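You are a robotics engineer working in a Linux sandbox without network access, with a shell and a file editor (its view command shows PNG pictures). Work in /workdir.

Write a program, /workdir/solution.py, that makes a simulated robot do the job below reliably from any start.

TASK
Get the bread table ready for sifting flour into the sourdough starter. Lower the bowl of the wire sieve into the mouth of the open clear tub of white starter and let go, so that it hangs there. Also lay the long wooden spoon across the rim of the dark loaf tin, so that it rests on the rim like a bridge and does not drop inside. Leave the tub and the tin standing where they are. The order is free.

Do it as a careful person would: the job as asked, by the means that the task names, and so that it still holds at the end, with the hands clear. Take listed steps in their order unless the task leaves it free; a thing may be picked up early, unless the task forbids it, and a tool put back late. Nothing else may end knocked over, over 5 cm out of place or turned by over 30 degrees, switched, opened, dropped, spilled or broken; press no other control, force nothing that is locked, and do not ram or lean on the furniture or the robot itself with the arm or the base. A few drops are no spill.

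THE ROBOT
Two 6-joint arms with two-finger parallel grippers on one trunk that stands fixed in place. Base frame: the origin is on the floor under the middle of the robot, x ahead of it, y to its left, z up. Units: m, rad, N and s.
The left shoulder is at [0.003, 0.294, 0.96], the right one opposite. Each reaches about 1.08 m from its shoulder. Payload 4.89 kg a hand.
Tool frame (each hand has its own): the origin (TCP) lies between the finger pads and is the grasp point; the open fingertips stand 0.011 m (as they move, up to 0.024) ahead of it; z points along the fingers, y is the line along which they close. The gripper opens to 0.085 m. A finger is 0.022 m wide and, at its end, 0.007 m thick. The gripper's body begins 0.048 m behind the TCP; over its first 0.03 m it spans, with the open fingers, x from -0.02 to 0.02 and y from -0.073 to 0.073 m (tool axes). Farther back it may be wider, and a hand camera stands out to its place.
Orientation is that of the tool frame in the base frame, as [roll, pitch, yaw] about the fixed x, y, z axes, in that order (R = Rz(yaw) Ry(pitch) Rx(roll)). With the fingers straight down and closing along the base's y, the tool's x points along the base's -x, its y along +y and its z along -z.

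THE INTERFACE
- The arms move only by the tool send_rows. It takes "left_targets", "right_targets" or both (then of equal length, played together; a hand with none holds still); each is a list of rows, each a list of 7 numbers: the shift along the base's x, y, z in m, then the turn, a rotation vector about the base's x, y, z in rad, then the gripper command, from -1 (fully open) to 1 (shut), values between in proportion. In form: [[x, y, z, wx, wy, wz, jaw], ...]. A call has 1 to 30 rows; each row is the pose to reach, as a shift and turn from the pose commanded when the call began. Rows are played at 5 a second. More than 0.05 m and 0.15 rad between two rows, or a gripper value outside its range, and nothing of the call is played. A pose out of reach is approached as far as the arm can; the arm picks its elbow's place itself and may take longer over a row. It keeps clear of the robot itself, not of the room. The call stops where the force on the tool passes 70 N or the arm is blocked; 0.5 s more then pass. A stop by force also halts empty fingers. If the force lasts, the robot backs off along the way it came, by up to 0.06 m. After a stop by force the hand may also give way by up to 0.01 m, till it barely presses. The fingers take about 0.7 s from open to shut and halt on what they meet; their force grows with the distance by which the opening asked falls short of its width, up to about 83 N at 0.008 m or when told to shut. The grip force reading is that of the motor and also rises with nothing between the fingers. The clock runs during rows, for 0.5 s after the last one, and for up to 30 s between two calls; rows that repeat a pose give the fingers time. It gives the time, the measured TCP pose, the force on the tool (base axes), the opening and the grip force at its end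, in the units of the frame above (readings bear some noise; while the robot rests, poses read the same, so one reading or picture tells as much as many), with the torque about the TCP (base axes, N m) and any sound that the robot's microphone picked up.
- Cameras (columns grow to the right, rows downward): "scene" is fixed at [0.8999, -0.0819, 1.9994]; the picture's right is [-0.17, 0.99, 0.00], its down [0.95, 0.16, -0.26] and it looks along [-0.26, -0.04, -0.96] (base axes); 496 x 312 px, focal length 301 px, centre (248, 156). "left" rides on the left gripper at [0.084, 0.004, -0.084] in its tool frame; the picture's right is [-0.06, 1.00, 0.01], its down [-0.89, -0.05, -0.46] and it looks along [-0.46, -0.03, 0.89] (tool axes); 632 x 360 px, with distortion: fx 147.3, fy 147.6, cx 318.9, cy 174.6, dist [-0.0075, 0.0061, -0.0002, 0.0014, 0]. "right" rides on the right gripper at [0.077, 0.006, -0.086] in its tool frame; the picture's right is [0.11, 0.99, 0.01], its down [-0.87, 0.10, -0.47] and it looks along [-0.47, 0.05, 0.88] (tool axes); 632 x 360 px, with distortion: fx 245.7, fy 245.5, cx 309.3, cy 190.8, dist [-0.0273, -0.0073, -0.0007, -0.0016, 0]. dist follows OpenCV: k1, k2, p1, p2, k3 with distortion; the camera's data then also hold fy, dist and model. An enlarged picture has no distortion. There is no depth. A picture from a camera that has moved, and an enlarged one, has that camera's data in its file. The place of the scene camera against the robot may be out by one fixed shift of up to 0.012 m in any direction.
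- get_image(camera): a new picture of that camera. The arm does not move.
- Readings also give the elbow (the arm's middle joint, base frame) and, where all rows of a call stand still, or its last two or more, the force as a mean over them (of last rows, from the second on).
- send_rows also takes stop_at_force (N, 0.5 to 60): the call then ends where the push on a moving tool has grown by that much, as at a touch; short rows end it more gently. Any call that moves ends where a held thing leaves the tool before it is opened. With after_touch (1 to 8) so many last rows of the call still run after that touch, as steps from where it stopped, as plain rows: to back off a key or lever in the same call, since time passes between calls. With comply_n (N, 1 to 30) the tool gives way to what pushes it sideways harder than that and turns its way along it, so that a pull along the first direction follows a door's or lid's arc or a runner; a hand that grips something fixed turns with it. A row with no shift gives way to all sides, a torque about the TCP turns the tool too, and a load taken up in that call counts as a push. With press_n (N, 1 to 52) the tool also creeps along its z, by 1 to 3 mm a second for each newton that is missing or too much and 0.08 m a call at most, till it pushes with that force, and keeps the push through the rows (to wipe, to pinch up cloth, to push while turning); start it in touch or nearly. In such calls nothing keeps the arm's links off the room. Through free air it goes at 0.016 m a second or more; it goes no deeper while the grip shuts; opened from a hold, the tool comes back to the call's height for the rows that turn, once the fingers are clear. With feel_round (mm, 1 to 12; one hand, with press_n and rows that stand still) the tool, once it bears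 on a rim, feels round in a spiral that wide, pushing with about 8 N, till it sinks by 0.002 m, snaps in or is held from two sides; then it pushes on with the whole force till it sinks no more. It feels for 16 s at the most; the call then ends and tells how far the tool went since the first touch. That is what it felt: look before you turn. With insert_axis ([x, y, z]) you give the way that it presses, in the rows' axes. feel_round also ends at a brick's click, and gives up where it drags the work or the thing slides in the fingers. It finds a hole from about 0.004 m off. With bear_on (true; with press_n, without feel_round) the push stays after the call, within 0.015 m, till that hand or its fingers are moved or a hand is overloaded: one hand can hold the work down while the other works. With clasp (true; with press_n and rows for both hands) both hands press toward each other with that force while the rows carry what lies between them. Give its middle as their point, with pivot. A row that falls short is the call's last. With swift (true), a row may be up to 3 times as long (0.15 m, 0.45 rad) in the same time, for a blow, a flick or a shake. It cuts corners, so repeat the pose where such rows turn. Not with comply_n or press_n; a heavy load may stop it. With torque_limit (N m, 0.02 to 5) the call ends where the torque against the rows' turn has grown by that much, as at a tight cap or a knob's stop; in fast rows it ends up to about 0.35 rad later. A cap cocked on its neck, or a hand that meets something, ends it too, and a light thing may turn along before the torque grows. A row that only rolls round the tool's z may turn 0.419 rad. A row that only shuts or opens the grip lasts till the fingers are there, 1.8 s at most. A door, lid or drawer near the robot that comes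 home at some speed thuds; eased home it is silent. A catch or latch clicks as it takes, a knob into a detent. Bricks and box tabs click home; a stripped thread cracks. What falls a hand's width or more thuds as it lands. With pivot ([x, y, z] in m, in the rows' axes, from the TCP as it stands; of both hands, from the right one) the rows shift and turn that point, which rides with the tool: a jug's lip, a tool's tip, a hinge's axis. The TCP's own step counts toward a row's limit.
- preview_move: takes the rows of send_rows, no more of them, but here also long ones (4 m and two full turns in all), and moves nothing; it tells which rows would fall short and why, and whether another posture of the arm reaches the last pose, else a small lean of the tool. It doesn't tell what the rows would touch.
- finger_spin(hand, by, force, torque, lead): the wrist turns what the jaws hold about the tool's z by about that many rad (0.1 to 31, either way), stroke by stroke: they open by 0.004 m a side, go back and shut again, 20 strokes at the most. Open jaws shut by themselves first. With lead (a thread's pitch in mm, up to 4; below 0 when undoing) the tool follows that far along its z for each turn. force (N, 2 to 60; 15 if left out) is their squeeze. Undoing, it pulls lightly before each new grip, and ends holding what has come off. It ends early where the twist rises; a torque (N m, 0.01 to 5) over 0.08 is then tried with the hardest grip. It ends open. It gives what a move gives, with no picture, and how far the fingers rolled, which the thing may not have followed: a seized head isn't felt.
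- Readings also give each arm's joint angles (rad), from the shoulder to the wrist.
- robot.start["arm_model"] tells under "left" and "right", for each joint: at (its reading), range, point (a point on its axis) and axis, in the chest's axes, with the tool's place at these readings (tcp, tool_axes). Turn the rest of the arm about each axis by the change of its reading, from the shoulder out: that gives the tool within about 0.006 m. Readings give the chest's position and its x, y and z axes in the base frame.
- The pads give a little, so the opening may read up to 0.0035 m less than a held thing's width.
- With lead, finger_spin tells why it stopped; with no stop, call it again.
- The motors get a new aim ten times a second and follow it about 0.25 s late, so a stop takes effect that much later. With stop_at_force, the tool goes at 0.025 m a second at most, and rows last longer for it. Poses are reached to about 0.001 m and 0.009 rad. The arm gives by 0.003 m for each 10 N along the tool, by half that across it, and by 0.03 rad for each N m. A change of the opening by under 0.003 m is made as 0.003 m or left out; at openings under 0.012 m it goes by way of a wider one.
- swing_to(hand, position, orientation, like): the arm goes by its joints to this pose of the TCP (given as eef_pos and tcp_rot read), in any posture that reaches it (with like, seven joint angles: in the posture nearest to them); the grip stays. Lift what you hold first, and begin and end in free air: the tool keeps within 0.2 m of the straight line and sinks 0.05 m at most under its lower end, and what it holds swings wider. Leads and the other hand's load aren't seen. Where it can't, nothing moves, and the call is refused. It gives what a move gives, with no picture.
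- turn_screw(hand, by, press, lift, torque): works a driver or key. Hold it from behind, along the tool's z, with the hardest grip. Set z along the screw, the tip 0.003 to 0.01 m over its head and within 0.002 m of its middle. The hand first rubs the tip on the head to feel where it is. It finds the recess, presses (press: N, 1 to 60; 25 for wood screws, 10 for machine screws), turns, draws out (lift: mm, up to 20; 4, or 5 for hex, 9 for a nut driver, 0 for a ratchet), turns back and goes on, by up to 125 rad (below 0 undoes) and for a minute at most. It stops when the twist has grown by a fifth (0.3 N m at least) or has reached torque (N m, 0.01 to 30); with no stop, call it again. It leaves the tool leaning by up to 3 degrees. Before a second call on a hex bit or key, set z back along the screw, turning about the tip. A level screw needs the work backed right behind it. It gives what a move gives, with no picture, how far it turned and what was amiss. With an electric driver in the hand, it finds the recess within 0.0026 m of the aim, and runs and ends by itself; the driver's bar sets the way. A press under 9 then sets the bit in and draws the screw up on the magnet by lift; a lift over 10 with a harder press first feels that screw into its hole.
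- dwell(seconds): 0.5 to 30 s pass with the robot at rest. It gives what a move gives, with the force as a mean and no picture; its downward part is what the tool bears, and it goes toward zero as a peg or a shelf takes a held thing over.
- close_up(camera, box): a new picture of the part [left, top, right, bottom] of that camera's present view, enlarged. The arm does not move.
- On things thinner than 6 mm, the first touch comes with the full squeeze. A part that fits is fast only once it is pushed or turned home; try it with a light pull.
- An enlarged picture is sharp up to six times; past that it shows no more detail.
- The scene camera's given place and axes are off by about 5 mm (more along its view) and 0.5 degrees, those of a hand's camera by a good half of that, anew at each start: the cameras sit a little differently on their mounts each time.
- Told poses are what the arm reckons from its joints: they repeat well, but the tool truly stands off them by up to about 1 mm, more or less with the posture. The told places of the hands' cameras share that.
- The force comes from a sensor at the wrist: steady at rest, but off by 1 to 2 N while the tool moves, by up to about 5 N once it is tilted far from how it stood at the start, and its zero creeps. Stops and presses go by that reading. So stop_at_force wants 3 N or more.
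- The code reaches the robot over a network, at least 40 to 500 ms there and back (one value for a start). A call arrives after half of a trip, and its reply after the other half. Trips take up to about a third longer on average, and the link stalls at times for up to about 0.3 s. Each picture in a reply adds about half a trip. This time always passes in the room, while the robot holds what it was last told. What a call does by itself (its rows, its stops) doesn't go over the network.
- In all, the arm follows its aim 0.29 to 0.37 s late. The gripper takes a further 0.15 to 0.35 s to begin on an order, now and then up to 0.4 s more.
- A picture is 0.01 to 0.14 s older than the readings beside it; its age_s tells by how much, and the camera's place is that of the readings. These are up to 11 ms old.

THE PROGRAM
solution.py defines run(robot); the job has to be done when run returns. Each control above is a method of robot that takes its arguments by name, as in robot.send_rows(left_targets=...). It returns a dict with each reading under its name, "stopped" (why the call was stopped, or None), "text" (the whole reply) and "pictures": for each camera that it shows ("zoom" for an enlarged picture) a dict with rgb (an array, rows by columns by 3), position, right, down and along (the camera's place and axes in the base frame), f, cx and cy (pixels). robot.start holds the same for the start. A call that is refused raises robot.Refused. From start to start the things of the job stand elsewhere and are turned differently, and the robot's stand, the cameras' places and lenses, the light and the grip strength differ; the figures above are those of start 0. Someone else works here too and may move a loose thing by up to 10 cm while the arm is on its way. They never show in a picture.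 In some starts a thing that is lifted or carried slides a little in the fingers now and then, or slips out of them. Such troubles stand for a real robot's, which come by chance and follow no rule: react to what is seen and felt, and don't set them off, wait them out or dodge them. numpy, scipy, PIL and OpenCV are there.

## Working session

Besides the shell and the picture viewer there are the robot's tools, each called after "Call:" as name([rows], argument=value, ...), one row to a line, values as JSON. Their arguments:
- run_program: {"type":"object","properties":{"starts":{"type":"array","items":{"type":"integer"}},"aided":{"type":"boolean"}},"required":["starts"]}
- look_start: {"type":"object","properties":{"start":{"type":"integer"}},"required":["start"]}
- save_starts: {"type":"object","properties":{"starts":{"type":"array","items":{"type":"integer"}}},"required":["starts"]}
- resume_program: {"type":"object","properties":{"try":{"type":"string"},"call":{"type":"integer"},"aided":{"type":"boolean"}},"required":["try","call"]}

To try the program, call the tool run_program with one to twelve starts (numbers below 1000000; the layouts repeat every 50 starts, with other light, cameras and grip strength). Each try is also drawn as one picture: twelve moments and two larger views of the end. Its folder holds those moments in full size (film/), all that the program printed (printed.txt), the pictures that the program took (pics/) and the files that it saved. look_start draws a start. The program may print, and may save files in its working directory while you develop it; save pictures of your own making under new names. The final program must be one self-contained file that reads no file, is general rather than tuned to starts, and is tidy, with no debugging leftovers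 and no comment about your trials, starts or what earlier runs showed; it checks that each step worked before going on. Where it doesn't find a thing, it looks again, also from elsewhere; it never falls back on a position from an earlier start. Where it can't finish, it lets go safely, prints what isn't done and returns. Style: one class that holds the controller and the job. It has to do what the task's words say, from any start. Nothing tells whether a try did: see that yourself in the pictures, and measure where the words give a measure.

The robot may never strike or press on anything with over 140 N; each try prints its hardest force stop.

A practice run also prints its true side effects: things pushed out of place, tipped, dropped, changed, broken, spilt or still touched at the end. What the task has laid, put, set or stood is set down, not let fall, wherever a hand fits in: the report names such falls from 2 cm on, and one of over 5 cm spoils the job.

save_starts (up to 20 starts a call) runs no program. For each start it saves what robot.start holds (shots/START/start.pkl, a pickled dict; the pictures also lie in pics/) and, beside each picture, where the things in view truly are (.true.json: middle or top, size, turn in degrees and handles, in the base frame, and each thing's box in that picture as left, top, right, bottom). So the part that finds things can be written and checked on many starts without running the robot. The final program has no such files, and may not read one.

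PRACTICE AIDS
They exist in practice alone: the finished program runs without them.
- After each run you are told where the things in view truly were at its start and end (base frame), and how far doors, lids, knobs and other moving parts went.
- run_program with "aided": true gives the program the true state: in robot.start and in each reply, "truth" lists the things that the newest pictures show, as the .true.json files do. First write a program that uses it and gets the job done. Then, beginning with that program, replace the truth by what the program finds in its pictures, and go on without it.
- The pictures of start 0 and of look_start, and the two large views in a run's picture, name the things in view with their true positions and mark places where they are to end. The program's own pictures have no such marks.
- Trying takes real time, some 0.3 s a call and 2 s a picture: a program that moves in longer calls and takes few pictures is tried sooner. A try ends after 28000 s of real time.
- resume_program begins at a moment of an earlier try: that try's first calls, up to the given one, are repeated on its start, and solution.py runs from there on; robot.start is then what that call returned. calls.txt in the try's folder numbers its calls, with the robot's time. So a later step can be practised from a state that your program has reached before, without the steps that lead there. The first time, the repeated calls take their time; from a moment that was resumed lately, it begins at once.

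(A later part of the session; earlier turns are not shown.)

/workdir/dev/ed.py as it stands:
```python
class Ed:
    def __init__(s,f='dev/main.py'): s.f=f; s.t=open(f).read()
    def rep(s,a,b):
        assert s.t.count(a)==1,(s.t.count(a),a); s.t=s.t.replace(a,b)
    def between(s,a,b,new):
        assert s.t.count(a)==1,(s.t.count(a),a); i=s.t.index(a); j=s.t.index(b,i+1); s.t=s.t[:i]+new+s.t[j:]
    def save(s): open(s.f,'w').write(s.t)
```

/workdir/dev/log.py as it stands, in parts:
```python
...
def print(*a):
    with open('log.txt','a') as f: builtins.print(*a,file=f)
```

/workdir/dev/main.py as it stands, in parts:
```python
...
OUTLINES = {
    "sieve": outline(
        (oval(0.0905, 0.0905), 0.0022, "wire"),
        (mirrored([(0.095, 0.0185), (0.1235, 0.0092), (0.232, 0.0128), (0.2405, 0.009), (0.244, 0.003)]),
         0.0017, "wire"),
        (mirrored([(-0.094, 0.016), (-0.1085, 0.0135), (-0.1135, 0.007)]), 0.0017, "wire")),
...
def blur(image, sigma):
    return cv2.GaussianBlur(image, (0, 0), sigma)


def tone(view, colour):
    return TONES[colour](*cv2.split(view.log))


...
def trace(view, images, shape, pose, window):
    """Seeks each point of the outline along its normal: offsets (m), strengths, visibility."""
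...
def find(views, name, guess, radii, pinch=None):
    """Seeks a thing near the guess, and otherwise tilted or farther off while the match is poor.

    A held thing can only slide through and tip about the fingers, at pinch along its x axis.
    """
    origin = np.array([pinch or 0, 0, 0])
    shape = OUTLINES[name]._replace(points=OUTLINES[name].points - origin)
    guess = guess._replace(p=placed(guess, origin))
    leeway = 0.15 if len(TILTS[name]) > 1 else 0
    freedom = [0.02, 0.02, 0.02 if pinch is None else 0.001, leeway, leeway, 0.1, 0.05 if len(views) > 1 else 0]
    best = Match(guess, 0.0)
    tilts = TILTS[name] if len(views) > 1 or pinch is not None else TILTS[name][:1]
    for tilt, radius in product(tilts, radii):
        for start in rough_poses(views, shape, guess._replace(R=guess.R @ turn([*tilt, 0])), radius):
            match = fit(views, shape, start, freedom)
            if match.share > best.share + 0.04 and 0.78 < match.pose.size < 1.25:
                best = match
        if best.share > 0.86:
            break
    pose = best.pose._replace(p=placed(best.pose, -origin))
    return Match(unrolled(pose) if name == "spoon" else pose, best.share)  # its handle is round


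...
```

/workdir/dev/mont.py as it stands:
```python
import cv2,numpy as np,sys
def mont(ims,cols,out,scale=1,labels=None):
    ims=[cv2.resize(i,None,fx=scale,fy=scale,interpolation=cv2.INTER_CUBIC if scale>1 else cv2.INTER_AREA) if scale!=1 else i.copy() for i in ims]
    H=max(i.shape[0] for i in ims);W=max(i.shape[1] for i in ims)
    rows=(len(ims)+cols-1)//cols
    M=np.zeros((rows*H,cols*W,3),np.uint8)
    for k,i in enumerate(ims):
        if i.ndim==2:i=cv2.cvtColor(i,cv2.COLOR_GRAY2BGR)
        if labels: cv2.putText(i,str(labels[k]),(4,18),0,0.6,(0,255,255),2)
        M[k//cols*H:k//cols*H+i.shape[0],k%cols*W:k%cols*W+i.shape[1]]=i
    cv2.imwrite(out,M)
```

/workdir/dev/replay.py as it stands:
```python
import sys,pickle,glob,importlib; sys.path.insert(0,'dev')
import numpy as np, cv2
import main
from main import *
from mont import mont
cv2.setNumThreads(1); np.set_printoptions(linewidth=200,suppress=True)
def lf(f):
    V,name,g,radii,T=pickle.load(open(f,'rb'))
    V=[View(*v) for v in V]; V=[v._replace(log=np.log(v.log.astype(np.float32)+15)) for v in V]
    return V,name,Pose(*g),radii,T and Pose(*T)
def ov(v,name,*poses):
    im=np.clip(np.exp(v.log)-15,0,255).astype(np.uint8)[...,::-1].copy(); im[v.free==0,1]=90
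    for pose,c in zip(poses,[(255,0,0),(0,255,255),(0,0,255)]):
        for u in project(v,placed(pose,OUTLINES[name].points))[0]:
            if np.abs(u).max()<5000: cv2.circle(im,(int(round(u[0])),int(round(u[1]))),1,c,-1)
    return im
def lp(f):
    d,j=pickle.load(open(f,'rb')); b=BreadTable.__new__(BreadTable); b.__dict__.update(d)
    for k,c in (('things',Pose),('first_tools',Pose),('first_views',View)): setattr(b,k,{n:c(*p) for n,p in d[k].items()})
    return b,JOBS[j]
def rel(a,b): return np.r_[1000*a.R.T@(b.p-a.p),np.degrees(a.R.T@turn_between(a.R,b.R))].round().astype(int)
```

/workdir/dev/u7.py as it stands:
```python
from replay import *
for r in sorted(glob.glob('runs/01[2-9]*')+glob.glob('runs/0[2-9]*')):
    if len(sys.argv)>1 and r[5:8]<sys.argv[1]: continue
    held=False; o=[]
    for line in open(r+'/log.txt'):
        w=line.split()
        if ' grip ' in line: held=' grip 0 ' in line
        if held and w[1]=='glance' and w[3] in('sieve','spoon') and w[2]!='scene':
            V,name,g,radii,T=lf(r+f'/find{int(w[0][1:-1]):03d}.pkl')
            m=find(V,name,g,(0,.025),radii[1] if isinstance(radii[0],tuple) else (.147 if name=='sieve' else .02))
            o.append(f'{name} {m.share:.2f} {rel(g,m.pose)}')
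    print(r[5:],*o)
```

Call:
run_program(starts=[47,97,147,297,49,99,149,199], aided=true)

```text
start 47: the program ran to its end; ended at 212 s after 104 calls; force stops 0; side effects: none; picture: runs/028_start47/film.png
truly, at the start (base frame, m): sieve middle [0.792, 0.04, 0.863], turned 176.0 degrees; starter tub middle [0.704, -0.195, 0.911], turned -4.0 degrees; wooden spoon middle [0.813, 0.215, 0.826], turned 1.0 degrees; loaf tin middle [0.951, -0.123, 0.851], turned 176.0 degrees; can opener crank middle [0.528, -0.447, 0.947], turned to 0.0 degrees (shut 0.0, open 360.0); can opener post middle [0.539, -0.331, 0.79], slid to -0.0 (shut 0.0, open 0.189)
truly, at the end (base frame, m): sieve middle [0.641, -0.19, 0.98], turned 177.0 degrees; starter tub middle [0.704, -0.195, 0.911], turned -4.0 degrees; wooden spoon middle [0.951, -0.122, 0.89], turned 86.0 degrees; loaf tin middle [0.951, -0.123, 0.851], turned 176.0 degrees; can opener crank middle [0.528, -0.447, 0.947], turned to 0.0 degrees (shut 0.0, open 360.0)
truly, parts that move: can opener crank turns from 0 (shut) to 360 (open) degrees: 0 at the start, 0 to 0 on the way, 0 at the end; can opener post slides from 0 (shut) to 189 (open) mm: -0 at the start, -0 to -0 on the way, -0 at the end
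Done: the sieve hanging in the starter tub. | Done: the spoon lying across the loaf tin. | END calls 104 clock 211.0 cpu 26 |

start 97: the program ran to its end; ended at 205 s after 104 calls; force stops 0; side effects: none; picture: runs/028_start97/film.png
truly, at the start (base frame, m): sieve middle [0.792, 0.04, 0.863], turned 176.0 degrees; starter tub middle [0.704, -0.195, 0.911], turned -4.0 degrees; wooden spoon middle [0.813, 0.215, 0.826], turned 1.0 degrees; loaf tin middle [0.951, -0.123, 0.851], turned 176.0 degrees; can opener crank middle [0.528, -0.447, 0.947], turned to 0.0 degrees (shut 0.0, open 360.0)
truly, at the end (base frame, m): sieve middle [0.644, -0.191, 0.98], turned 176.0 degrees; starter tub middle [0.704, -0.195, 0.911], turned -4.0 degrees; wooden spoon middle [0.95, -0.122, 0.89], turned 85.0 degrees; loaf tin middle [0.951, -0.123, 0.851], turned 176.0 degrees; can opener crank middle [0.528, -0.447, 0.947], turned to 0.0 degrees (shut 0.0, open 360.0)
truly, parts that move: can opener crank turns from 0 (shut) to 360 (open) degrees: 0 at the start, 0 to 0 on the way, 0 at the end; can opener post slides from 0 (shut) to 189 (open) mm: -0 at the start, -0 to -0 on the way, -0 at the end
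Done: the sieve hanging in the starter tub. | Done: the spoon lying across the loaf tin. | END calls 104 clock 204.8 cpu 36 |

start 147: the program ran to its end; ended at 219 s after 104 calls; force stops 0; side effects: none; picture: runs/028_start147/film.png
truly, at the start (base frame, m): sieve middle [0.792, 0.04, 0.863], turned 176.0 degrees; starter tub middle [0.704, -0.195, 0.911], turned -4.0 degrees; wooden spoon middle [0.813, 0.215, 0.826], turned 1.0 degrees; loaf tin middle [0.951, -0.123, 0.851], turned 176.0 degrees; can opener crank middle [0.528, -0.447, 0.947], turned to 0.0 degrees (shut 0.0, open 360.0); can opener post middle [0.539, -0.331, 0.79], slid to -0.0 (shut 0.0, open 0.189)
truly, at the end (base frame, m): sieve middle [0.641, -0.191, 0.98], turned 177.0 degrees; starter tub middle [0.704, -0.195, 0.911], turned -4.0 degrees; wooden spoon middle [0.951, -0.121, 0.89], turned 85.0 degrees; loaf tin middle [0.951, -0.123, 0.851], turned 176.0 degrees; can opener crank middle [0.528, -0.447, 0.947], turned to 0.0 degrees (shut 0.0, open 360.0)
truly, parts that move: can opener crank turns from 0 (shut) to 360 (open) degrees: 0 at the start, 0 to 0 on the way, 0 at the end; can opener post slides from 0 (shut) to 189 (open) mm: -0 at the start, -0 to -0 on the way, -0 at the end
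Done: the sieve hanging in the starter tub. | Done: the spoon lying across the loaf tin. | END calls 104 clock 218.2 cpu 28 |

start 297: the program ran to its end; ended at 203 s after 102 calls; force stops 0; side effects: none; picture: runs/028_start297/film.png
truly, at the start (base frame, m): sieve middle [0.792, 0.04, 0.863], turned 176.0 degrees; starter tub middle [0.704, -0.195, 0.911], turned -4.0 degrees; wooden spoon middle [0.813, 0.215, 0.826], turned 1.0 degrees; loaf tin middle [0.951, -0.123, 0.851], turned 176.0 degrees; can opener crank middle [0.528, -0.447, 0.947], turned to 0.0 degrees (shut 0.0, open 360.0)
truly, at the end (base frame, m): sieve middle [0.644, -0.192, 0.98], turned 178.0 degrees; starter tub middle [0.704, -0.195, 0.911], turned -4.0 degrees; wooden spoon middle [0.951, -0.121, 0.89], turned 85.0 degrees; loaf tin middle [0.951, -0.123, 0.851], turned 176.0 degrees; can opener crank middle [0.528, -0.447, 0.947], turned to 0.0 degrees (shut 0.0, open 360.0)
truly, parts that move: can opener crank turns from 0 (shut) to 360 (open) degrees: 0 at the start, 0 to 0 on the way, 0 at the end; can opener post slides from 0 (shut) to 189 (open) mm: -0 at the start, -0 to -0 on the way, -0 at the end
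Done: the sieve hanging in the starter tub. | Done: the spoon lying across the loaf tin. | END calls 102 clock 202.8 cpu 22 |

start 49: the program ran to its end; ended at 152 s after 92 calls; force stops 0; side effects: none; picture: runs/028_start49/film.png
truly, at the start (base frame, m): sieve middle [0.605, 0.035, 0.882], turned -178.0 degrees; starter tub middle [0.531, -0.236, 0.931], turned -106.0 degrees; wooden spoon middle [0.665, 0.236, 0.845], turned -1.0 degrees; loaf tin middle [0.783, -0.113, 0.871], turned -178.0 degrees
truly, at the end (base frame, m): sieve middle [0.471, -0.221, 1.002], turned 164.0 degrees; starter tub middle [0.531, -0.236, 0.931], turned -106.0 degrees; wooden spoon middle [0.783, -0.112, 0.912], turned 92.0 degrees; loaf tin middle [0.783, -0.113, 0.871], turned -178.0 degrees; can opener crank middle [0.424, -0.52, 0.968], turned to 0.0 degrees (shut 0.0, open 360.0)
truly, parts that move: can opener crank turns from 0 (shut) to 360 (open) degrees: 0 at the start, 0 to 0 on the way, 0 at the end; can opener post slides from 0 (shut) to 193 (open) mm: -0 at the start, -0 to -0 on the way, -0 at the end
Done: the sieve hanging in the starter tub. | Done: the spoon lying across the loaf tin. | END calls 92 clock 151.5 cpu 19 |

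start 99: the program ran to its end; ended at 209 s after 112 calls; force stops 0; side effects: none; picture: runs/028_start99/film.png
truly, at the start (base frame, m): sieve middle [0.605, 0.035, 0.882], turned -178.0 degrees; starter tub middle [0.531, -0.236, 0.931], turned -106.0 degrees; wooden spoon middle [0.665, 0.236, 0.845], turned -1.0 degrees; loaf tin middle [0.783, -0.113, 0.871], turned -178.0 degrees; can opener crank middle [0.424, -0.52, 0.968], turned to 0.0 degrees (shut 0.0, open 360.0)
truly, at the end (base frame, m): sieve middle [0.471, -0.219, 1.002], turned 164.0 degrees; starter tub middle [0.531, -0.236, 0.931], turned -106.0 degrees; wooden spoon middle [0.783, -0.112, 0.912], turned 92.0 degrees; loaf tin middle [0.783, -0.113, 0.871], turned -178.0 degrees; can opener crank middle [0.424, -0.52, 0.968], turned to 0.0 degrees (shut 0.0, open 360.0)
truly, parts that move: can opener crank turns from 0 (shut) to 360 (open) degrees: 0 at the start, 0 to 0 on the way, 0 at the end; can opener post slides from 0 (shut) to 193 (open) mm: -0 at the start, -0 to -0 on the way, -0 at the end
Done: the sieve hanging in the starter tub. | Done: the spoon lying across the loaf tin. | END calls 112 clock 207.9 cpu 31 |

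start 149: the program ran to its end; ended at 200 s after 113 calls; force stops 0; side effects: none; picture: runs/028_start149/film.png
truly, at the start (base frame, m): sieve middle [0.605, 0.035, 0.882], turned -178.0 degrees; starter tub middle [0.531, -0.236, 0.931], turned -106.0 degrees; wooden spoon middle [0.665, 0.236, 0.845], turned -1.0 degrees; loaf tin middle [0.783, -0.113, 0.871], turned -178.0 degrees; can opener crank middle [0.424, -0.52, 0.968], turned to 0.0 degrees (shut 0.0, open 360.0)
truly, at the end (base frame, m): sieve middle [0.47, -0.22, 1.002], turned 163.0 degrees; starter tub middle [0.531, -0.236, 0.931], turned -106.0 degrees; wooden spoon middle [0.785, -0.113, 0.912], turned 92.0 degrees; loaf tin middle [0.783, -0.113, 0.871], turned -178.0 degrees; can opener crank middle [0.424, -0.52, 0.968], turned to 0.0 degrees (shut 0.0, open 360.0)
truly, parts that move: can opener crank turns from 0 (shut) to 360 (open) degrees: 0 at the start, 0 to 0 on the way, 0 at the end; can opener post slides from 0 (shut) to 193 (open) mm: -0 at the start, -0 to -0 on the way, -0 at the end
Done: the sieve hanging in the starter tub. | Done: the spoon lying across the loaf tin. | END calls 113 clock 199.4 cpu 25 |

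start 199: the program ran to its end; ended at 154 s after 93 calls; force stops 0; side effects: none; picture: runs/028_start199/film.png
truly, at the start (base frame, m): sieve middle [0.605, 0.035, 0.882], turned -178.0 degrees; starter tub middle [0.531, -0.236, 0.931], turned -106.0 degrees; wooden spoon middle [0.665, 0.236, 0.845], turned -1.0 degrees; loaf tin middle [0.783, -0.113, 0.871], turned -178.0 degrees; can opener crank middle [0.424, -0.52, 0.968], turned to 0.0 degrees (shut 0.0, open 360.0); sugar pourer middle [0.652, -0.428, 0.906], turned 95.0 degrees
truly, at the end (base frame, m): sieve middle [0.469, -0.219, 1.002], turned 163.0 degrees; starter tub middle [0.531, -0.236, 0.931], turned -106.0 degrees; wooden spoon middle [0.785, -0.11, 0.911], turned 91.0 degrees; loaf tin middle [0.783, -0.113, 0.871], turned -178.0 degrees; can opener crank middle [0.424, -0.52, 0.968], turned to 0.0 degrees (shut 0.0, open 360.0)
truly, parts that move: can opener crank turns from 0 (shut) to 360 (open) degrees: 0 at the start, 0 to 0 on the way, 0 at the end; can opener post slides from 0 (shut) to 193 (open) mm: -0 at the start, -0 to -0 on the way, -0 at the end
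Done: the sieve hanging in the starter tub. | Done: the spoon lying across the loaf tin. | END calls 93 clock 153.4 cpu 20 |
```

```bash
cd /workdir && export OMP_NUM_THREADS=1 && cp dev/main.py dev/main_028.py && grep -h survey runs/028*/log.txt; grep -v "grip 0.0" runs/028_start97/log.txt | sed -n '14,32p' | cut -c1-150; python dev/u7.py 028 2>&1 | head -8; python dev/stats.py 028 | grep "spoon\|\[\]\|feel\|low 0" | cut -c1-170
```

```text
[16] survey table 0.823 err 4 sieve 11 tub 27 spoon 10 tin 14 (14s)
[16] survey table 0.820 err -17 sieve 16 tub 7 spoon 21 tin 17 (14s)
[16] survey table 0.834 err -3 sieve 15 tub 16 spoon 17 tin 18 (14s)
[16] survey table 0.816 err -3 sieve 8 tub 16 spoon 5 tin 8 (12s)
[16] survey table 0.819 err -0 sieve 6 tub 17 spoon 4 tin 6 (12s)
[16] survey table 0.842 err 5 sieve 16 tub 20 spoon 14 tin 14 (14s)
[16] survey table 0.821 err 2 sieve 22 tub 31 spoon 22 tin 24 (13s)
[16] survey table 0.827 err -10 sieve 15 tub 13 spoon 20 tin 18 (11s)
[49] measure right sieve share 0.82 p [ 0.705 -0.196  1.004] rpy [ -3  -1 176] size 0.91 ERR [ 2 -1  9] -1% (10s)
[56] measure left tin share 1.00 p [ 0.947 -0.124  0.882] rpy [ 0  0 -4] size 0.93 ERR [-4 -1 -2] 0% (0s)
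[64] measure left spoon share 0.98 p [0.817 0.214 0.824] rpy [0 0 2] size 0.93 ERR [ 4 -1 -1] 0% (0s)
[64] plan right along[0.02] side[3.142] lean[-0.8] seat[0.    1.571] (10s)
[71] glance right spoon share 1.00 p [0.813 0.216 0.822] rpy [ 0 -2  1] size 0.93 ERR [ 0  1 -3] 0% (0s)
[73] feel True short 15 F [0.9, -0.6, 1.2] (0s)
[75] glance right spoon share 1.00 p [0.813 0.216 0.819] rpy [ 0 -3  1] size 0.93 ERR [ 0  1 -6] 0% (0s)
[76] grip 0 -> 0.0099 68.6 (0s)
[78] glance right spoon share 1.00 p [0.813 0.216 0.9  ] rpy [ 0 -3  2] size 0.93 ERR [ 0  1 -6] 0% (0s)
[78] route right 45 [6, 12, 38, 11, 5] top 0.273
[85] glance right spoon share 0.90 p [ 0.947 -0.123  0.951] rpy [ 0  0 87] size 0.93 ERR [ 0 -1 -5] 0% (0s)
[86] glance right tin share 1.00 p [ 0.95  -0.123  0.886] rpy [ 0  0 -4] size 0.93 ERR [-1  0  2] 0% (0s)
[88] feel True short 23 F [0.6, 0.1, -0.2] (0s)
[99] measure left spoon share 1.00 p [ 0.946 -0.125  0.887] rpy [ 0  1 85] size 0.94 ERR [-4 -3 -2] 1% (0s)
[103] glance scene sieve share 0.84 p [ 0.712 -0.171  1.003] rpy [  1  -1 176] size 0.91 ERR [ 9 24  8] -1% (0s)
[104] glance scene spoon share 0.93 p [ 0.953 -0.101  0.881] rpy [ 0  2 85] size 0.94 ERR [ 3 21 -8] 1% (0s)
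Done: the sieve hanging in the starter tub.
Done: the spoon lying across the loaf tin.
END calls 104 clock 204.8 cpu 36
028_start147 sieve 1.00 [ 0 -2 -1  1  0  0] sieve 0.97 [ 0  2 -1 -2  0  0] spoon 1.00 [0 0 0 0 0 1] spoon 0.93 [0 0 0 0 0 0]
028_start149 sieve 0.98 [ 0 -2  0  0  0 -1] sieve 0.99 [-1 -1  0  0  0  0] spoon 1.00 [0 3 0 0 0 0] spoon 1.00 [0 0 0 0 0 0]
028_start199 sieve 0.86 [ 0 -1  0  1  0  0] sieve 0.93 [-1 -3  0  2  0  0] spoon 1.00 [0 3 0 0 0 0] spoon 1.00 [ 1  0  5  0 14  1]
028_start297 sieve 0.92 [-1  1  1 -2  1 -1] sieve 1.00 [ 0 -1 -2  3 -1  0] spoon 1.00 [1 4 0 0 0 0] spoon 0.85 [ 0 -1  0  0  0  0]
028_start47 sieve 0.94 [ 0  0 -1  1  0 -1] sieve 1.00 [-1  1  1 -1  0  0] spoon 1.00 [0 0 0 0 0 1] spoon 0.85 [0 1 0 0 0 0]
028_start49 sieve 0.95 [ 1 -1  1  0  0  0] sieve 0.99 [-1 -2 -1  2  0  1] spoon 1.00 [0 0 0 0 0 0] spoon 1.00 [0 0 0 0 0 0]
028_start97 sieve 0.96 [1 0 0 1 0 0] sieve 0.97 [-1  0  1  0  1  0] spoon 1.00 [1 0 0 0 0 1] spoon 0.90 [-1 -1  0  0  0  0]
028_start99 sieve 0.97 [ 0 -1 -1  1  0 -1] sieve 0.96 [-1 -1  0  0  0  1] spoon 1.00 [0 1 0 0 0 0] spoon 1.00 [0 0 0 0 0 0]
spoon glance hand held 16 med 1.0 low [(0.85, '028:297/84'), (0.85, '028:47/86'), (0.9, '028:97/85')] maxxy 5 028:147/86 z -9.0 2.0
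spoon glance hand pick 16 med 1.0 low [(1.0, '028:147/72'), (1.0, '028:147/76'), (1.0, '028:149/87')] maxxy 5 028:147/72 z -8.0 1.0
spoon glance scene post 8 med 1.0 low [(0.93, '028:97/104'), (0.94, '028:297/102'), (0.99, '028:147/104')] maxxy 21 028:97/104 z -8.0 4.0
spoon measure hand post 8 med 0.99 low [(0.91, '028:297/97'), (0.96, '028:199/90'), (0.98, '028:49/89')] maxxy 9 028:147/99 z -8.0 4.0
spoon measure hand pre 8 med 0.99 low [(0.97, '028:149/82'), (0.98, '028:97/64'), (0.99, '028:147/65')] maxxy 5 028:147/65 z -9.0 2.0
[]
```

View /workdir/runs/028_start97/film.png

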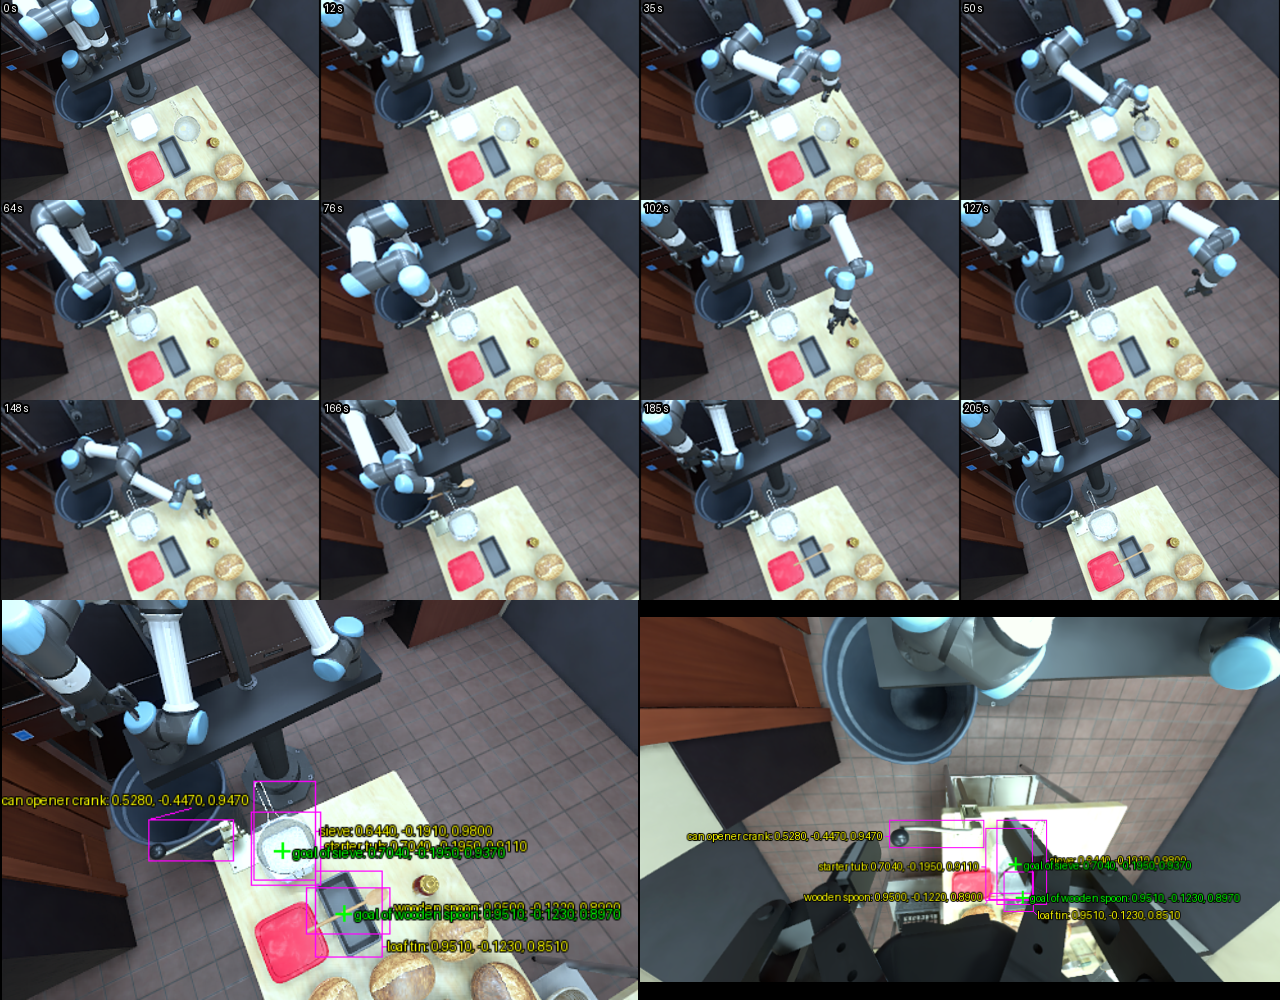

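```bash
cd /workdir && export OMP_NUM_THREADS=1 && grep -v "grip 0.0" runs/028_start199/log.txt | tail -14 | cut -c1-130 | head -9; cat > dev/w11.py <<'E'
from replay import *
ims=[]
for f in sorted(glob.glob('runs/028_start199/find*.pkl')):
    V,n,g,(radii,pinch),T=lf(f); v=V[0]
    if n!='spoon' or pinch is None: continue
    m=find(V,n,g,radii,pinch)
    im={c:blur(tone(v,c),max(.5,.0004*v.f/np.linalg.norm(v.eye-g.p))) for c in ['beech']}
    gap,st,seen=trace(v,im,OUTLINES[n],g,.002); print(f,rel(g,m.pose)); print(np.c_[gap*1000,st][seen].round(1).T)
    ims+=[ov(v,n,m.pose,g),np.clip(255+200*im['beech'],0,255).astype(np.uint8)]
mont(ims,2,'dev/o.jpg',scale=600/ims[0].shape[1])
E
python dev/w11.py
```

```text
[69] feel True short 11 F [-0.7, 0.0, 1.8] (0s)
[71] glance left spoon share 1.00 p [0.664 0.239 0.84 ] rpy [ 0 -2 -1] size 0.98 ERR [-1  3 -4] 0% (0s)
[72] grip 0 -> 0.0108 23.7 (0s)
[74] glance left spoon share 1.00 p [0.664 0.242 0.921] rpy [ 0 -2 -1] size 0.98 ERR [-1  3 -3] 0% (0s)
[74] route left 45 [3, 13, 1] top 0.155
[78] glance left spoon share 1.00 p [ 0.78  -0.114  0.985] rpy [ 0 14 93] size 0.98 ERR [-3 -1  2] 0% (0s)
[79] glance left tin share 0.97 p [ 0.78  -0.112  0.909] rpy [   0    0 -178] size 0.98 ERR [-3  1  4] -0% (0s)
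[81] feel True short 33 F [0.1, 0.2, -0.2] (0s)
[90] measure left spoon share 0.96 p [ 0.785 -0.11   0.914] rpy [ 0  1 91] size 0.98 ERR [0 0 4] 0% (0s)
runs/028_start199/find074.pkl [0 3 0 0 0 0]
[[-2.4 -2.4 -2.4 -2.4 -2.8 -2.4 -2.4 -2.4 -2.4 -2.  -2.4 -2.4 -2.  -2.  -1.6 -2.  -2.  -2.  -2.  -2.  -2.  -2.  -2.  -2.  -2.  -2. ]
 [ 0.7  0.7  0.7  0.7  0.8  0.7  0.8  0.8  0.8  0.7  0.8  0.7  0.7  0.8  0.7  0.8  0.8  0.8  0.8  0.8  0.8  0.8  0.8  0.8  0.8  0.7]]
runs/028_start199/find078.pkl [ 1  0  5  0 14  1]
[[-6.4 -0.4 -7.6 -8.4 -0.4 -0.4 -0.4 -0.4  3.6 -0.4 -0.4 -0.4 -0.4  0.  -0.4 -0.4 -0.4 -0.4 -0.4 -0.4 -0.4 -0.4 -0.4 -0.4 -0.4 -0.4]
 [ 0.2  0.2  0.3  0.3  0.3  0.9  0.8  0.8  0.2  0.8  0.8  0.8  0.8  0.8  0.8  0.9  0.8  0.9  0.9  0.9  0.9  0.9  0.9  0.9  0.9  0.9]]
```

View /workdir/dev/o.jpg

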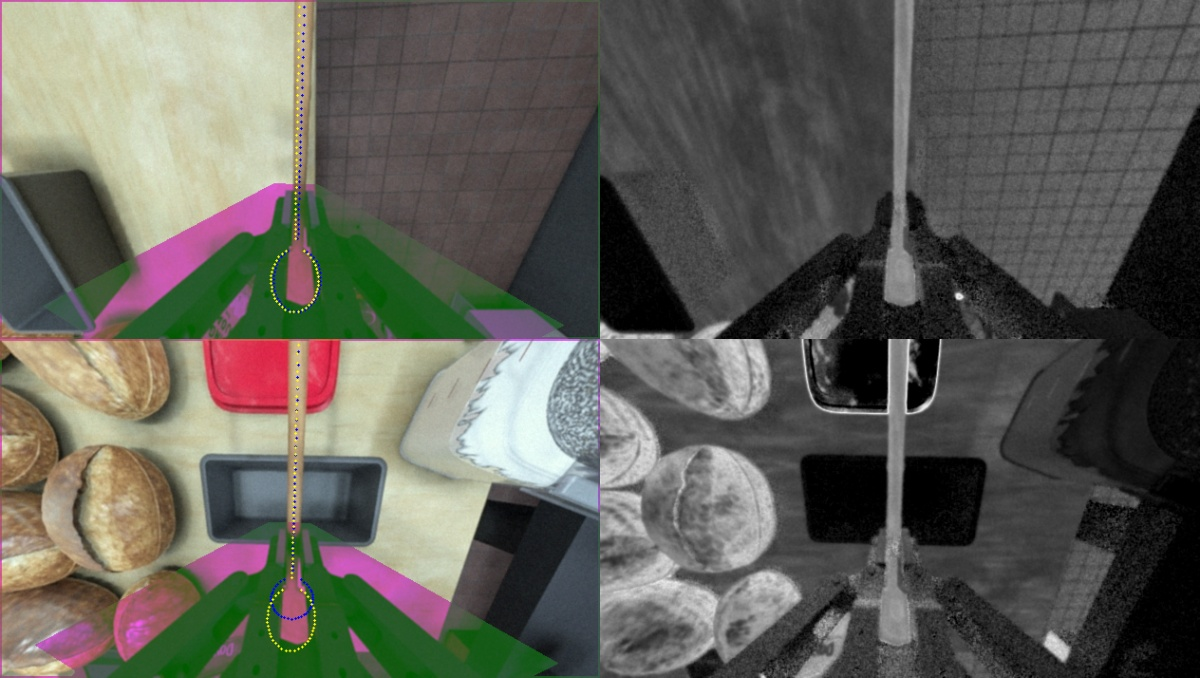

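```bash
cd /workdir && export OMP_NUM_THREADS=1 && cat > dev/e11.py <<'E'
from ed import Ed
e=Ed()
e.rep('''    for tilt, radius in product(tilts, radii):
        for start''','''    for tilt, radius in product(tilts, radii):
        # From one place, the spoon's bare handle looks much the same when it is tipped.
        lead = 0.4 if name == "spoon" and len(views) == 1 and any(tilt) else 0.04
        for start''')
e.rep("match.share > best.share + 0.04 and","match.share > best.share + lead and")
e.save()
E
python dev/e11.py && python dev/w11.py | grep pkl && cat dev/main.py dev/debug.py > solution.py
```

```text
runs/028_start199/find074.pkl [0 3 0 0 0 0]
runs/028_start199/find078.pkl [0 0 0 0 0 0]
```

Call:
run_program(starts=[90,91,92,93,94,95,96,98,201,202,203,204], aided=true)

```text
start 90: the program ran to its end; ended at 194 s after 113 calls; force stops 0; side effects: none; picture: runs/029_start90/film.png
truly, at the start (base frame, m): sieve middle [0.524, 0.032, 0.973], turned -129.0 degrees; starter tub middle [0.677, -0.218, 1.027], turned 142.0 degrees; wooden spoon middle [0.424, 0.237, 0.932], turned 58.0 degrees; loaf tin middle [0.777, 0.075, 0.961], turned -129.0 degrees
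truly, at the end (base frame, m): sieve middle [0.634, -0.271, 1.106], turned -127.0 degrees; starter tub middle [0.677, -0.218, 1.027], turned 142.0 degrees; wooden spoon middle [0.778, 0.075, 1.006], turned 141.0 degrees; loaf tin middle [0.777, 0.075, 0.961], turned -129.0 degrees
truly, parts that move: can opener crank turns from 0 (shut) to 360 (open) degrees: 0 at the start, 0 to 0 on the way, 0 at the end; can opener post slides from 0 (shut) to 213 (open) mm: -0 at the start, -0 to -0 on the way, -0 at the end
Done: the sieve hanging in the starter tub. | Done: the spoon lying across the loaf tin. | END calls 113 clock 192.5 cpu 17 |

start 91: the program ran to its end; ended at 130 s after 89 calls; force stops 0; side effects: none; picture: runs/029_start91/film.png
truly, at the start (base frame, m): sieve middle [0.477, -0.036, 0.841], turned -135.0 degrees; starter tub middle [0.558, -0.227, 0.889], turned 40.0 degrees; wooden spoon middle [0.376, 0.127, 0.805], turned 45.0 degrees; loaf tin middle [0.701, -0.023, 0.829], turned -135.0 degrees
truly, at the end (base frame, m): sieve middle [0.511, -0.267, 0.957], turned -140.0 degrees; starter tub middle [0.558, -0.227, 0.889], turned 40.0 degrees; wooden spoon middle [0.701, -0.022, 0.867], turned 135.0 degrees; loaf tin middle [0.701, -0.023, 0.829], turned -135.0 degrees
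truly, parts that move: can opener crank turns from 0 (shut) to 360 (open) degrees: 0 at the start, 0 to 0 on the way, 0 at the end; can opener post slides from 0 (shut) to 187 (open) mm: -0 at the start, -0 to -0 on the way, -0 at the end
Done: the sieve hanging in the starter tub. | Done: the spoon lying across the loaf tin. | END calls 89 clock 130.0 cpu 16 |

start 92: the program ran to its end; ended at 151 s after 92 calls; force stops 0; side effects: none; picture: runs/029_start92/film.png
truly, at the start (base frame, m): sieve middle [0.512, 0.038, 0.942], turned -130.0 degrees; starter tub middle [0.64, -0.242, 0.994], turned 135.0 degrees; wooden spoon middle [0.39, 0.133, 0.902], turned 52.0 degrees; loaf tin middle [0.796, -0.048, 0.93], turned -132.0 degrees
truly, at the end (base frame, m): sieve middle [0.687, -0.289, 1.07], turned -46.0 degrees; starter tub middle [0.64, -0.242, 0.994], turned 135.0 degrees; wooden spoon middle [0.796, -0.048, 0.974], turned 137.0 degrees; loaf tin middle [0.796, -0.048, 0.93], turned -132.0 degrees
truly, parts that move: can opener crank turns from 0 (shut) to 360 (open) degrees: 0 at the start, 0 to 0 on the way, 0 at the end; can opener post slides from 0 (shut) to 206 (open) mm: -0 at the start, -0 to -0 on the way, -0 at the end
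Done: the sieve hanging in the starter tub. | Done: the spoon lying across the loaf tin. | END calls 92 clock 150.0 cpu 17 |

start 93: the program ran to its end; ended at 170 s after 91 calls; force stops 0; side effects: none; picture: runs/029_start93/film.png
truly, at the start (base frame, m): sieve middle [0.604, -0.087, 0.929], turned -138.0 degrees; starter tub middle [0.712, -0.389, 0.982], turned 130.0 degrees; wooden spoon middle [0.472, -0.021, 0.889], turned 38.0 degrees; loaf tin middle [0.852, -0.085, 0.915], turned -138.0 degrees
truly, at the end (base frame, m): sieve middle [0.66, -0.43, 1.058], turned -140.0 degrees; starter tub middle [0.712, -0.389, 0.982], turned 130.0 degrees; wooden spoon middle [0.852, -0.086, 0.955], turned 132.0 degrees; loaf tin middle [0.852, -0.085, 0.915], turned -138.0 degrees
truly, parts that move: can opener crank turns from 0 (shut) to 360 (open) degrees: 0 at the start, 0 to 0 on the way, 0 at the end; can opener post slides from 0 (shut) to 206 (open) mm: -0 at the start, -0 to -0 on the way, -0 at the end
Done: the sieve hanging in the starter tub. | Done: the spoon lying across the loaf tin. | END calls 91 clock 168.7 cpu 17 |

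start 94: the program ran to its end; ended at 155 s after 89 calls; force stops 0; side effects: none; picture: runs/029_start94/film.png
truly, at the start (base frame, m): sieve middle [0.561, -0.033, 0.854], turned -135.0 degrees; starter tub middle [0.62, -0.268, 0.902], turned -57.0 degrees; wooden spoon middle [0.46, 0.18, 0.818], turned 39.0 degrees; loaf tin middle [0.789, -0.02, 0.843], turned -135.0 degrees
truly, at the end (base frame, m): sieve middle [0.569, -0.302, 0.972], turned -148.0 degrees; starter tub middle [0.62, -0.268, 0.902], turned -57.0 degrees; wooden spoon middle [0.788, -0.019, 0.883], turned 135.0 degrees; loaf tin middle [0.789, -0.02, 0.843], turned -135.0 degrees
truly, parts that move: can opener crank turns from 0 (shut) to 360 (open) degrees: 0 at the start, 0 to 0 on the way, 0 at the end; can opener post slides from 0 (shut) to 189 (open) mm: -0 at the start, -0 to -0 on the way, -0 at the end
Done: the sieve hanging in the starter tub. | Done: the spoon lying across the loaf tin. | END calls 89 clock 154.6 cpu 16 |

start 95: the program ran to its end; ended at 133 s after 90 calls; force stops 0; side effects: none; picture: runs/029_start95/film.png
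truly, at the start (base frame, m): sieve middle [0.529, -0.028, 0.874], turned -132.0 degrees; starter tub middle [0.655, -0.258, 0.922], turned 139.0 degrees; wooden spoon middle [0.362, 0.057, 0.837], turned 33.0 degrees; loaf tin middle [0.757, -0.001, 0.862], turned -132.0 degrees
truly, at the end (base frame, m): sieve middle [0.616, -0.305, 0.993], turned -131.0 degrees; starter tub middle [0.655, -0.258, 0.922], turned 139.0 degrees; wooden spoon middle [0.757, 0.0, 0.901], turned 138.0 degrees; loaf tin middle [0.757, -0.001, 0.862], turned -132.0 degrees
truly, parts that move: can opener crank turns from 0 (shut) to 360 (open) degrees: 0 at the start, 0 to 0 on the way, 0 at the end; can opener post slides from 0 (shut) to 191 (open) mm: -0 at the start, -0 to -0 on the way, -0 at the end
Done: the sieve hanging in the starter tub. | Done: the spoon lying across the loaf tin. | END calls 90 clock 133.0 cpu 15 |

start 96: the program ran to its end; ended at 188 s after 106 calls; force stops 0; side effects: none; picture: runs/029_start96/film.png
truly, at the start (base frame, m): sieve middle [0.515, -0.037, 0.848], turned -136.0 degrees; starter tub middle [0.621, -0.273, 0.896], turned 135.0 degrees; wooden spoon middle [0.388, 0.067, 0.812], turned 37.0 degrees; loaf tin middle [0.742, -0.029, 0.837], turned -136.0 degrees; bag of sugar middle [0.657, 0.188, 0.874], turned -45.0 degrees
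truly, at the end (base frame, m): sieve middle [0.576, -0.316, 0.966], turned -135.0 degrees; starter tub middle [0.621, -0.273, 0.896], turned 135.0 degrees; wooden spoon middle [0.741, -0.028, 0.876], turned 133.0 degrees; loaf tin middle [0.743, -0.029, 0.837], turned -136.0 degrees
truly, parts that move: can opener crank turns from 0 (shut) to 360 (open) degrees: 0 at the start, 0 to 0 on the way, 0 at the end; can opener post slides from 0 (shut) to 189 (open) mm: -0 at the start, -0 to -0 on the way, -0 at the end
Done: the sieve hanging in the starter tub. | Done: the spoon lying across the loaf tin. | END calls 106 clock 187.4 cpu 18 |

start 98: the program ran to its end; ended at 201 s after 117 calls; force stops 0; side effects: none; picture: runs/029_start98/film.png
truly, at the start (base frame, m): sieve middle [0.555, -0.022, 0.963], turned -131.0 degrees; starter tub middle [0.699, -0.273, 1.017], turned 140.0 degrees; wooden spoon middle [0.501, 0.143, 0.923], turned -124.0 degrees; loaf tin middle [0.806, 0.012, 0.95], turned -131.0 degrees
truly, at the end (base frame, m): sieve middle [0.655, -0.327, 1.094], turned -129.0 degrees; starter tub middle [0.699, -0.273, 1.017], turned 140.0 degrees; wooden spoon middle [0.807, 0.01, 0.993], turned -41.0 degrees; loaf tin middle [0.806, 0.012, 0.95], turned -131.0 degrees
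truly, parts that move: can opener crank turns from 0 (shut) to 360 (open) degrees: 0 at the start, 0 to 0 on the way, 0 at the end; can opener post slides from 0 (shut) to 210 (open) mm: -0 at the start, -0 to -0 on the way, -0 at the end
Done: the sieve hanging in the starter tub. | Done: the spoon lying across the loaf tin. | END calls 117 clock 200.0 cpu 20 |

start 201: the program ran to its end; ended at 151 s after 92 calls; force stops 0; side effects: none; picture: runs/029_start201/film.png
truly, at the start (base frame, m): sieve middle [0.525, -0.066, 0.961], turned -141.0 degrees; starter tub middle [0.623, -0.342, 1.015], turned 130.0 degrees; wooden spoon middle [0.426, 0.073, 0.92], turned -141.0 degrees; loaf tin middle [0.781, -0.077, 0.95], turned -141.0 degrees
truly, at the end (base frame, m): sieve middle [0.57, -0.388, 1.094], turned -140.0 degrees; starter tub middle [0.623, -0.342, 1.015], turned 130.0 degrees; wooden spoon middle [0.78, -0.077, 0.996], turned 129.0 degrees; loaf tin middle [0.781, -0.077, 0.95], turned -141.0 degrees
truly, parts that move: can opener crank turns from 0 (shut) to 360 (open) degrees: 0 at the start, 0 to 0 on the way, 0 at the end; can opener post slides from 0 (shut) to 213 (open) mm: -0 at the start, -0 to -0 on the way, -0 at the end
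Done: the sieve hanging in the starter tub. | Done: the spoon lying across the loaf tin. | END calls 92 clock 150.9 cpu 18 |

start 202: the program ran to its end; ended at 155 s after 93 calls; force stops 0; side effects: none; picture: runs/029_start202/film.png
truly, at the start (base frame, m): sieve middle [0.591, 0.005, 0.951], turned -135.0 degrees; starter tub middle [0.705, -0.293, 1.004], turned 54.0 degrees; wooden spoon middle [0.495, 0.218, 0.912], turned 50.0 degrees; loaf tin middle [0.841, 0.018, 0.942], turned -135.0 degrees
truly, at the end (base frame, m): sieve middle [0.668, -0.348, 1.081], turned -127.0 degrees; starter tub middle [0.705, -0.293, 1.004], turned 54.0 degrees; wooden spoon middle [0.838, 0.019, 0.988], turned 134.0 degrees; loaf tin middle [0.841, 0.018, 0.942], turned -135.0 degrees
truly, parts that move: can opener crank turns from 0 (shut) to 360 (open) degrees: 0 at the start, 0 to 0 on the way, 0 at the end; can opener post slides from 0 (shut) to 208 (open) mm: -0 at the start, -0 to -0 on the way, -0 at the end
Done: the sieve hanging in the starter tub. | Done: the spoon lying across the loaf tin. | END calls 93 clock 154.5 cpu 17 |

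start 203: the program ran to its end; ended at 207 s after 116 calls; force stops 0; side effects: none; picture: runs/029_start203/film.png
truly, at the start (base frame, m): sieve middle [0.52, -0.086, 0.948], turned -141.0 degrees; starter tub middle [0.616, -0.361, 1.002], turned 130.0 degrees; wooden spoon middle [0.465, 0.038, 0.907], turned 38.0 degrees; loaf tin middle [0.775, -0.099, 0.934], turned -141.0 degrees
truly, at the end (base frame, m): sieve middle [0.564, -0.405, 1.08], turned -140.0 degrees; starter tub middle [0.616, -0.361, 1.002], turned 130.0 degrees; wooden spoon middle [0.774, -0.098, 0.974], turned 128.0 degrees; loaf tin middle [0.775, -0.099, 0.934], turned -141.0 degrees
truly, parts that move: can opener crank turns from 0 (shut) to 360 (open) degrees: 0 at the start, 0 to 0 on the way, 0 at the end; can opener post slides from 0 (shut) to 211 (open) mm: -0 at the start, -0 to -0 on the way, -0 at the end
Done: the sieve hanging in the starter tub. | Done: the spoon lying across the loaf tin. | END calls 116 clock 206.1 cpu 18 |

start 204: the program ran to its end; ended at 219 s after 115 calls; force stops 0; side effects: none; picture: runs/029_start204/film.png
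truly, at the start (base frame, m): sieve middle [0.591, -0.05, 0.868], turned -135.0 degrees; starter tub middle [0.693, -0.282, 0.917], turned 172.0 degrees; wooden spoon middle [0.447, 0.058, 0.831], turned -123.0 degrees; loaf tin middle [0.823, -0.038, 0.856], turned -135.0 degrees; bag of sugar middle [0.646, 0.208, 0.895], turned -98.0 degrees
truly, at the end (base frame, m): sieve middle [0.687, -0.346, 0.988], turned -99.0 degrees; starter tub middle [0.693, -0.282, 0.917], turned 172.0 degrees; wooden spoon middle [0.824, -0.039, 0.894], turned -46.0 degrees; loaf tin middle [0.823, -0.038, 0.856], turned -135.0 degrees
truly, parts that move: can opener crank turns from 0 (shut) to 360 (open) degrees: 0 at the start, 0 to 0 on the way, 0 at the end; can opener post slides from 0 (shut) to 192 (open) mm: -0 at the start, -0 to -0 on the way, -0 at the end
Done: the sieve hanging in the starter tub. | Done: the spoon lying across the loaf tin. | END calls 115 clock 218.3 cpu 24 |
```

```bash
cd /workdir && export OMP_NUM_THREADS=1 && grep -h survey runs/029*/log.txt | cut -d' ' -f5-14 | tr '\n' ';'; echo; python dev/stats.py 029 | cut -c1-150 | grep "held\|pre \|post\|^\["; cp dev/main.py solution.py; cat > dev/lint.py <<'E'
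import ast,re
src=open('solution.py').read(); t=ast.parse(src)
print('lines',src.count('\n'),'longest',max(map(len,src.splitlines())))
names=[n.name for n in ast.walk(t) if isinstance(n,(ast.FunctionDef,ast.ClassDef))]
names+=[a.asname or a.name for n in ast.walk(t) if isinstance(n,(ast.Import,ast.ImportFrom)) for a in n.names]
names+=[x.id for n in t.body if isinstance(n,ast.Assign) for tg in n.targets for x in ast.walk(tg) if isinstance(x,ast.Name)]
print('used once:',[n for n in set(names) if len(re.findall(r'\b'+n+r'\b',src))<2])
print('suspect:',re.findall(r'truth|open\(|pickle|imwrite|debug|TODO|sleep',src))
E
python dev/lint.py; md5sum solution.py
```

```text
err -2 sieve 9 tub 11 spoon 3 tin 11;err 2 sieve 8 tub 4 spoon 8 tin 9;err 2 sieve 8 tub 6 spoon 7 tin 4;err -1 sieve 11 tub 14 spoon 8 tin 11;err -2 sieve 9 tub 9 spoon 7 tin 8;err -6 sieve 9 tub 22 spoon 11 tin 11;err 1 sieve 7 tub 8 spoon 11 tin 8;err -6 sieve 11 tub 9 spoon 12 tin 9;err 0 sieve 9 tub 20 spoon 9 tin 10;err -3 sieve 1 tub 11 spoon 4 tin 3;err 1 sieve 13 tub 20 spoon 12 tin 12;err 25 sieve 25 tub 27 spoon 31 tin 30;
sieve glance hand held 24 med 0.97 low [(0.88, '029:94/35'), (0.88, '029:94/39'), (0.89, '029:95/39')] maxxy 15 029:96/52 z -7.0 58.0
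sieve glance scene post 12 med 0.97 low [(0.94, '029:96/105'), (0.95, '029:204/114'), (0.96, '029:201/91')] maxxy 16 029:98/116 z -1.0 26.0
sieve measure hand post 12 med 0.94 low [(0.86, '029:94/50'), (0.9, '029:96/67'), (0.92, '029:201/50')] maxxy 8 029:94/50 z 2.0 17.0
sieve measure hand pre 12 med 0.95 low [(0.92, '029:96/24'), (0.94, '029:95/24'), (0.94, '029:98/24')] maxxy 5 029:96/24 z -8.0 3.0
spoon glance hand held 24 med 1.0 low [(1.0, '029:201/73'), (1.0, '029:201/77'), (1.0, '029:202/75')] maxxy 10 029:96/93 z -7.0 6.0
spoon glance scene post 12 med 1.0 low [(0.87, '029:94/89'), (0.93, '029:204/115'), (0.98, '029:93/91')] maxxy 20 029:98/117 z -8.0 5.0
spoon measure hand post 12 med 0.99 low [(0.95, '029:204/110'), (0.97, '029:90/110'), (0.98, '029:202/89')] maxxy 11 029:96/103 z -5.0 7.0
spoon measure hand pre 12 med 0.99 low [(0.98, '029:201/61'), (0.98, '029:90/61'), (0.98, '029:91/60')] maxxy 9 029:96/77 z -6.0 4.0
tin glance hand held 12 med 0.88 low [(0.85, '029:93/79'), (0.86, '029:202/80'), (0.87, '029:201/78')] maxxy 8 029:96/94 z -6.0 8.0
tin measure hand pre 12 med 1.0 low [(1.0, '029:201/56'), (1.0, '029:202/57'), (1.0, '029:203/57')] maxxy 9 029:96/72 z -5.0 7.0
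tub glance hand held 12 med 0.92 low [(0.83, '029:91/40'), (0.88, '029:202/40'), (0.89, '029:96/57')] maxxy 6 029:202/40 z -7.0 6.0
tub measure hand pre 12 med 0.95 low [(0.88, '029:98/20'), (0.91, '029:202/20'), (0.94, '029:95/20')] maxxy 6 029:202/20 z -8.0 5.0
[]
lines 1013 longest 120
used once: ['__init__']
suspect: []
f0df10941a84e6010350041885c0609f  solution.py
```

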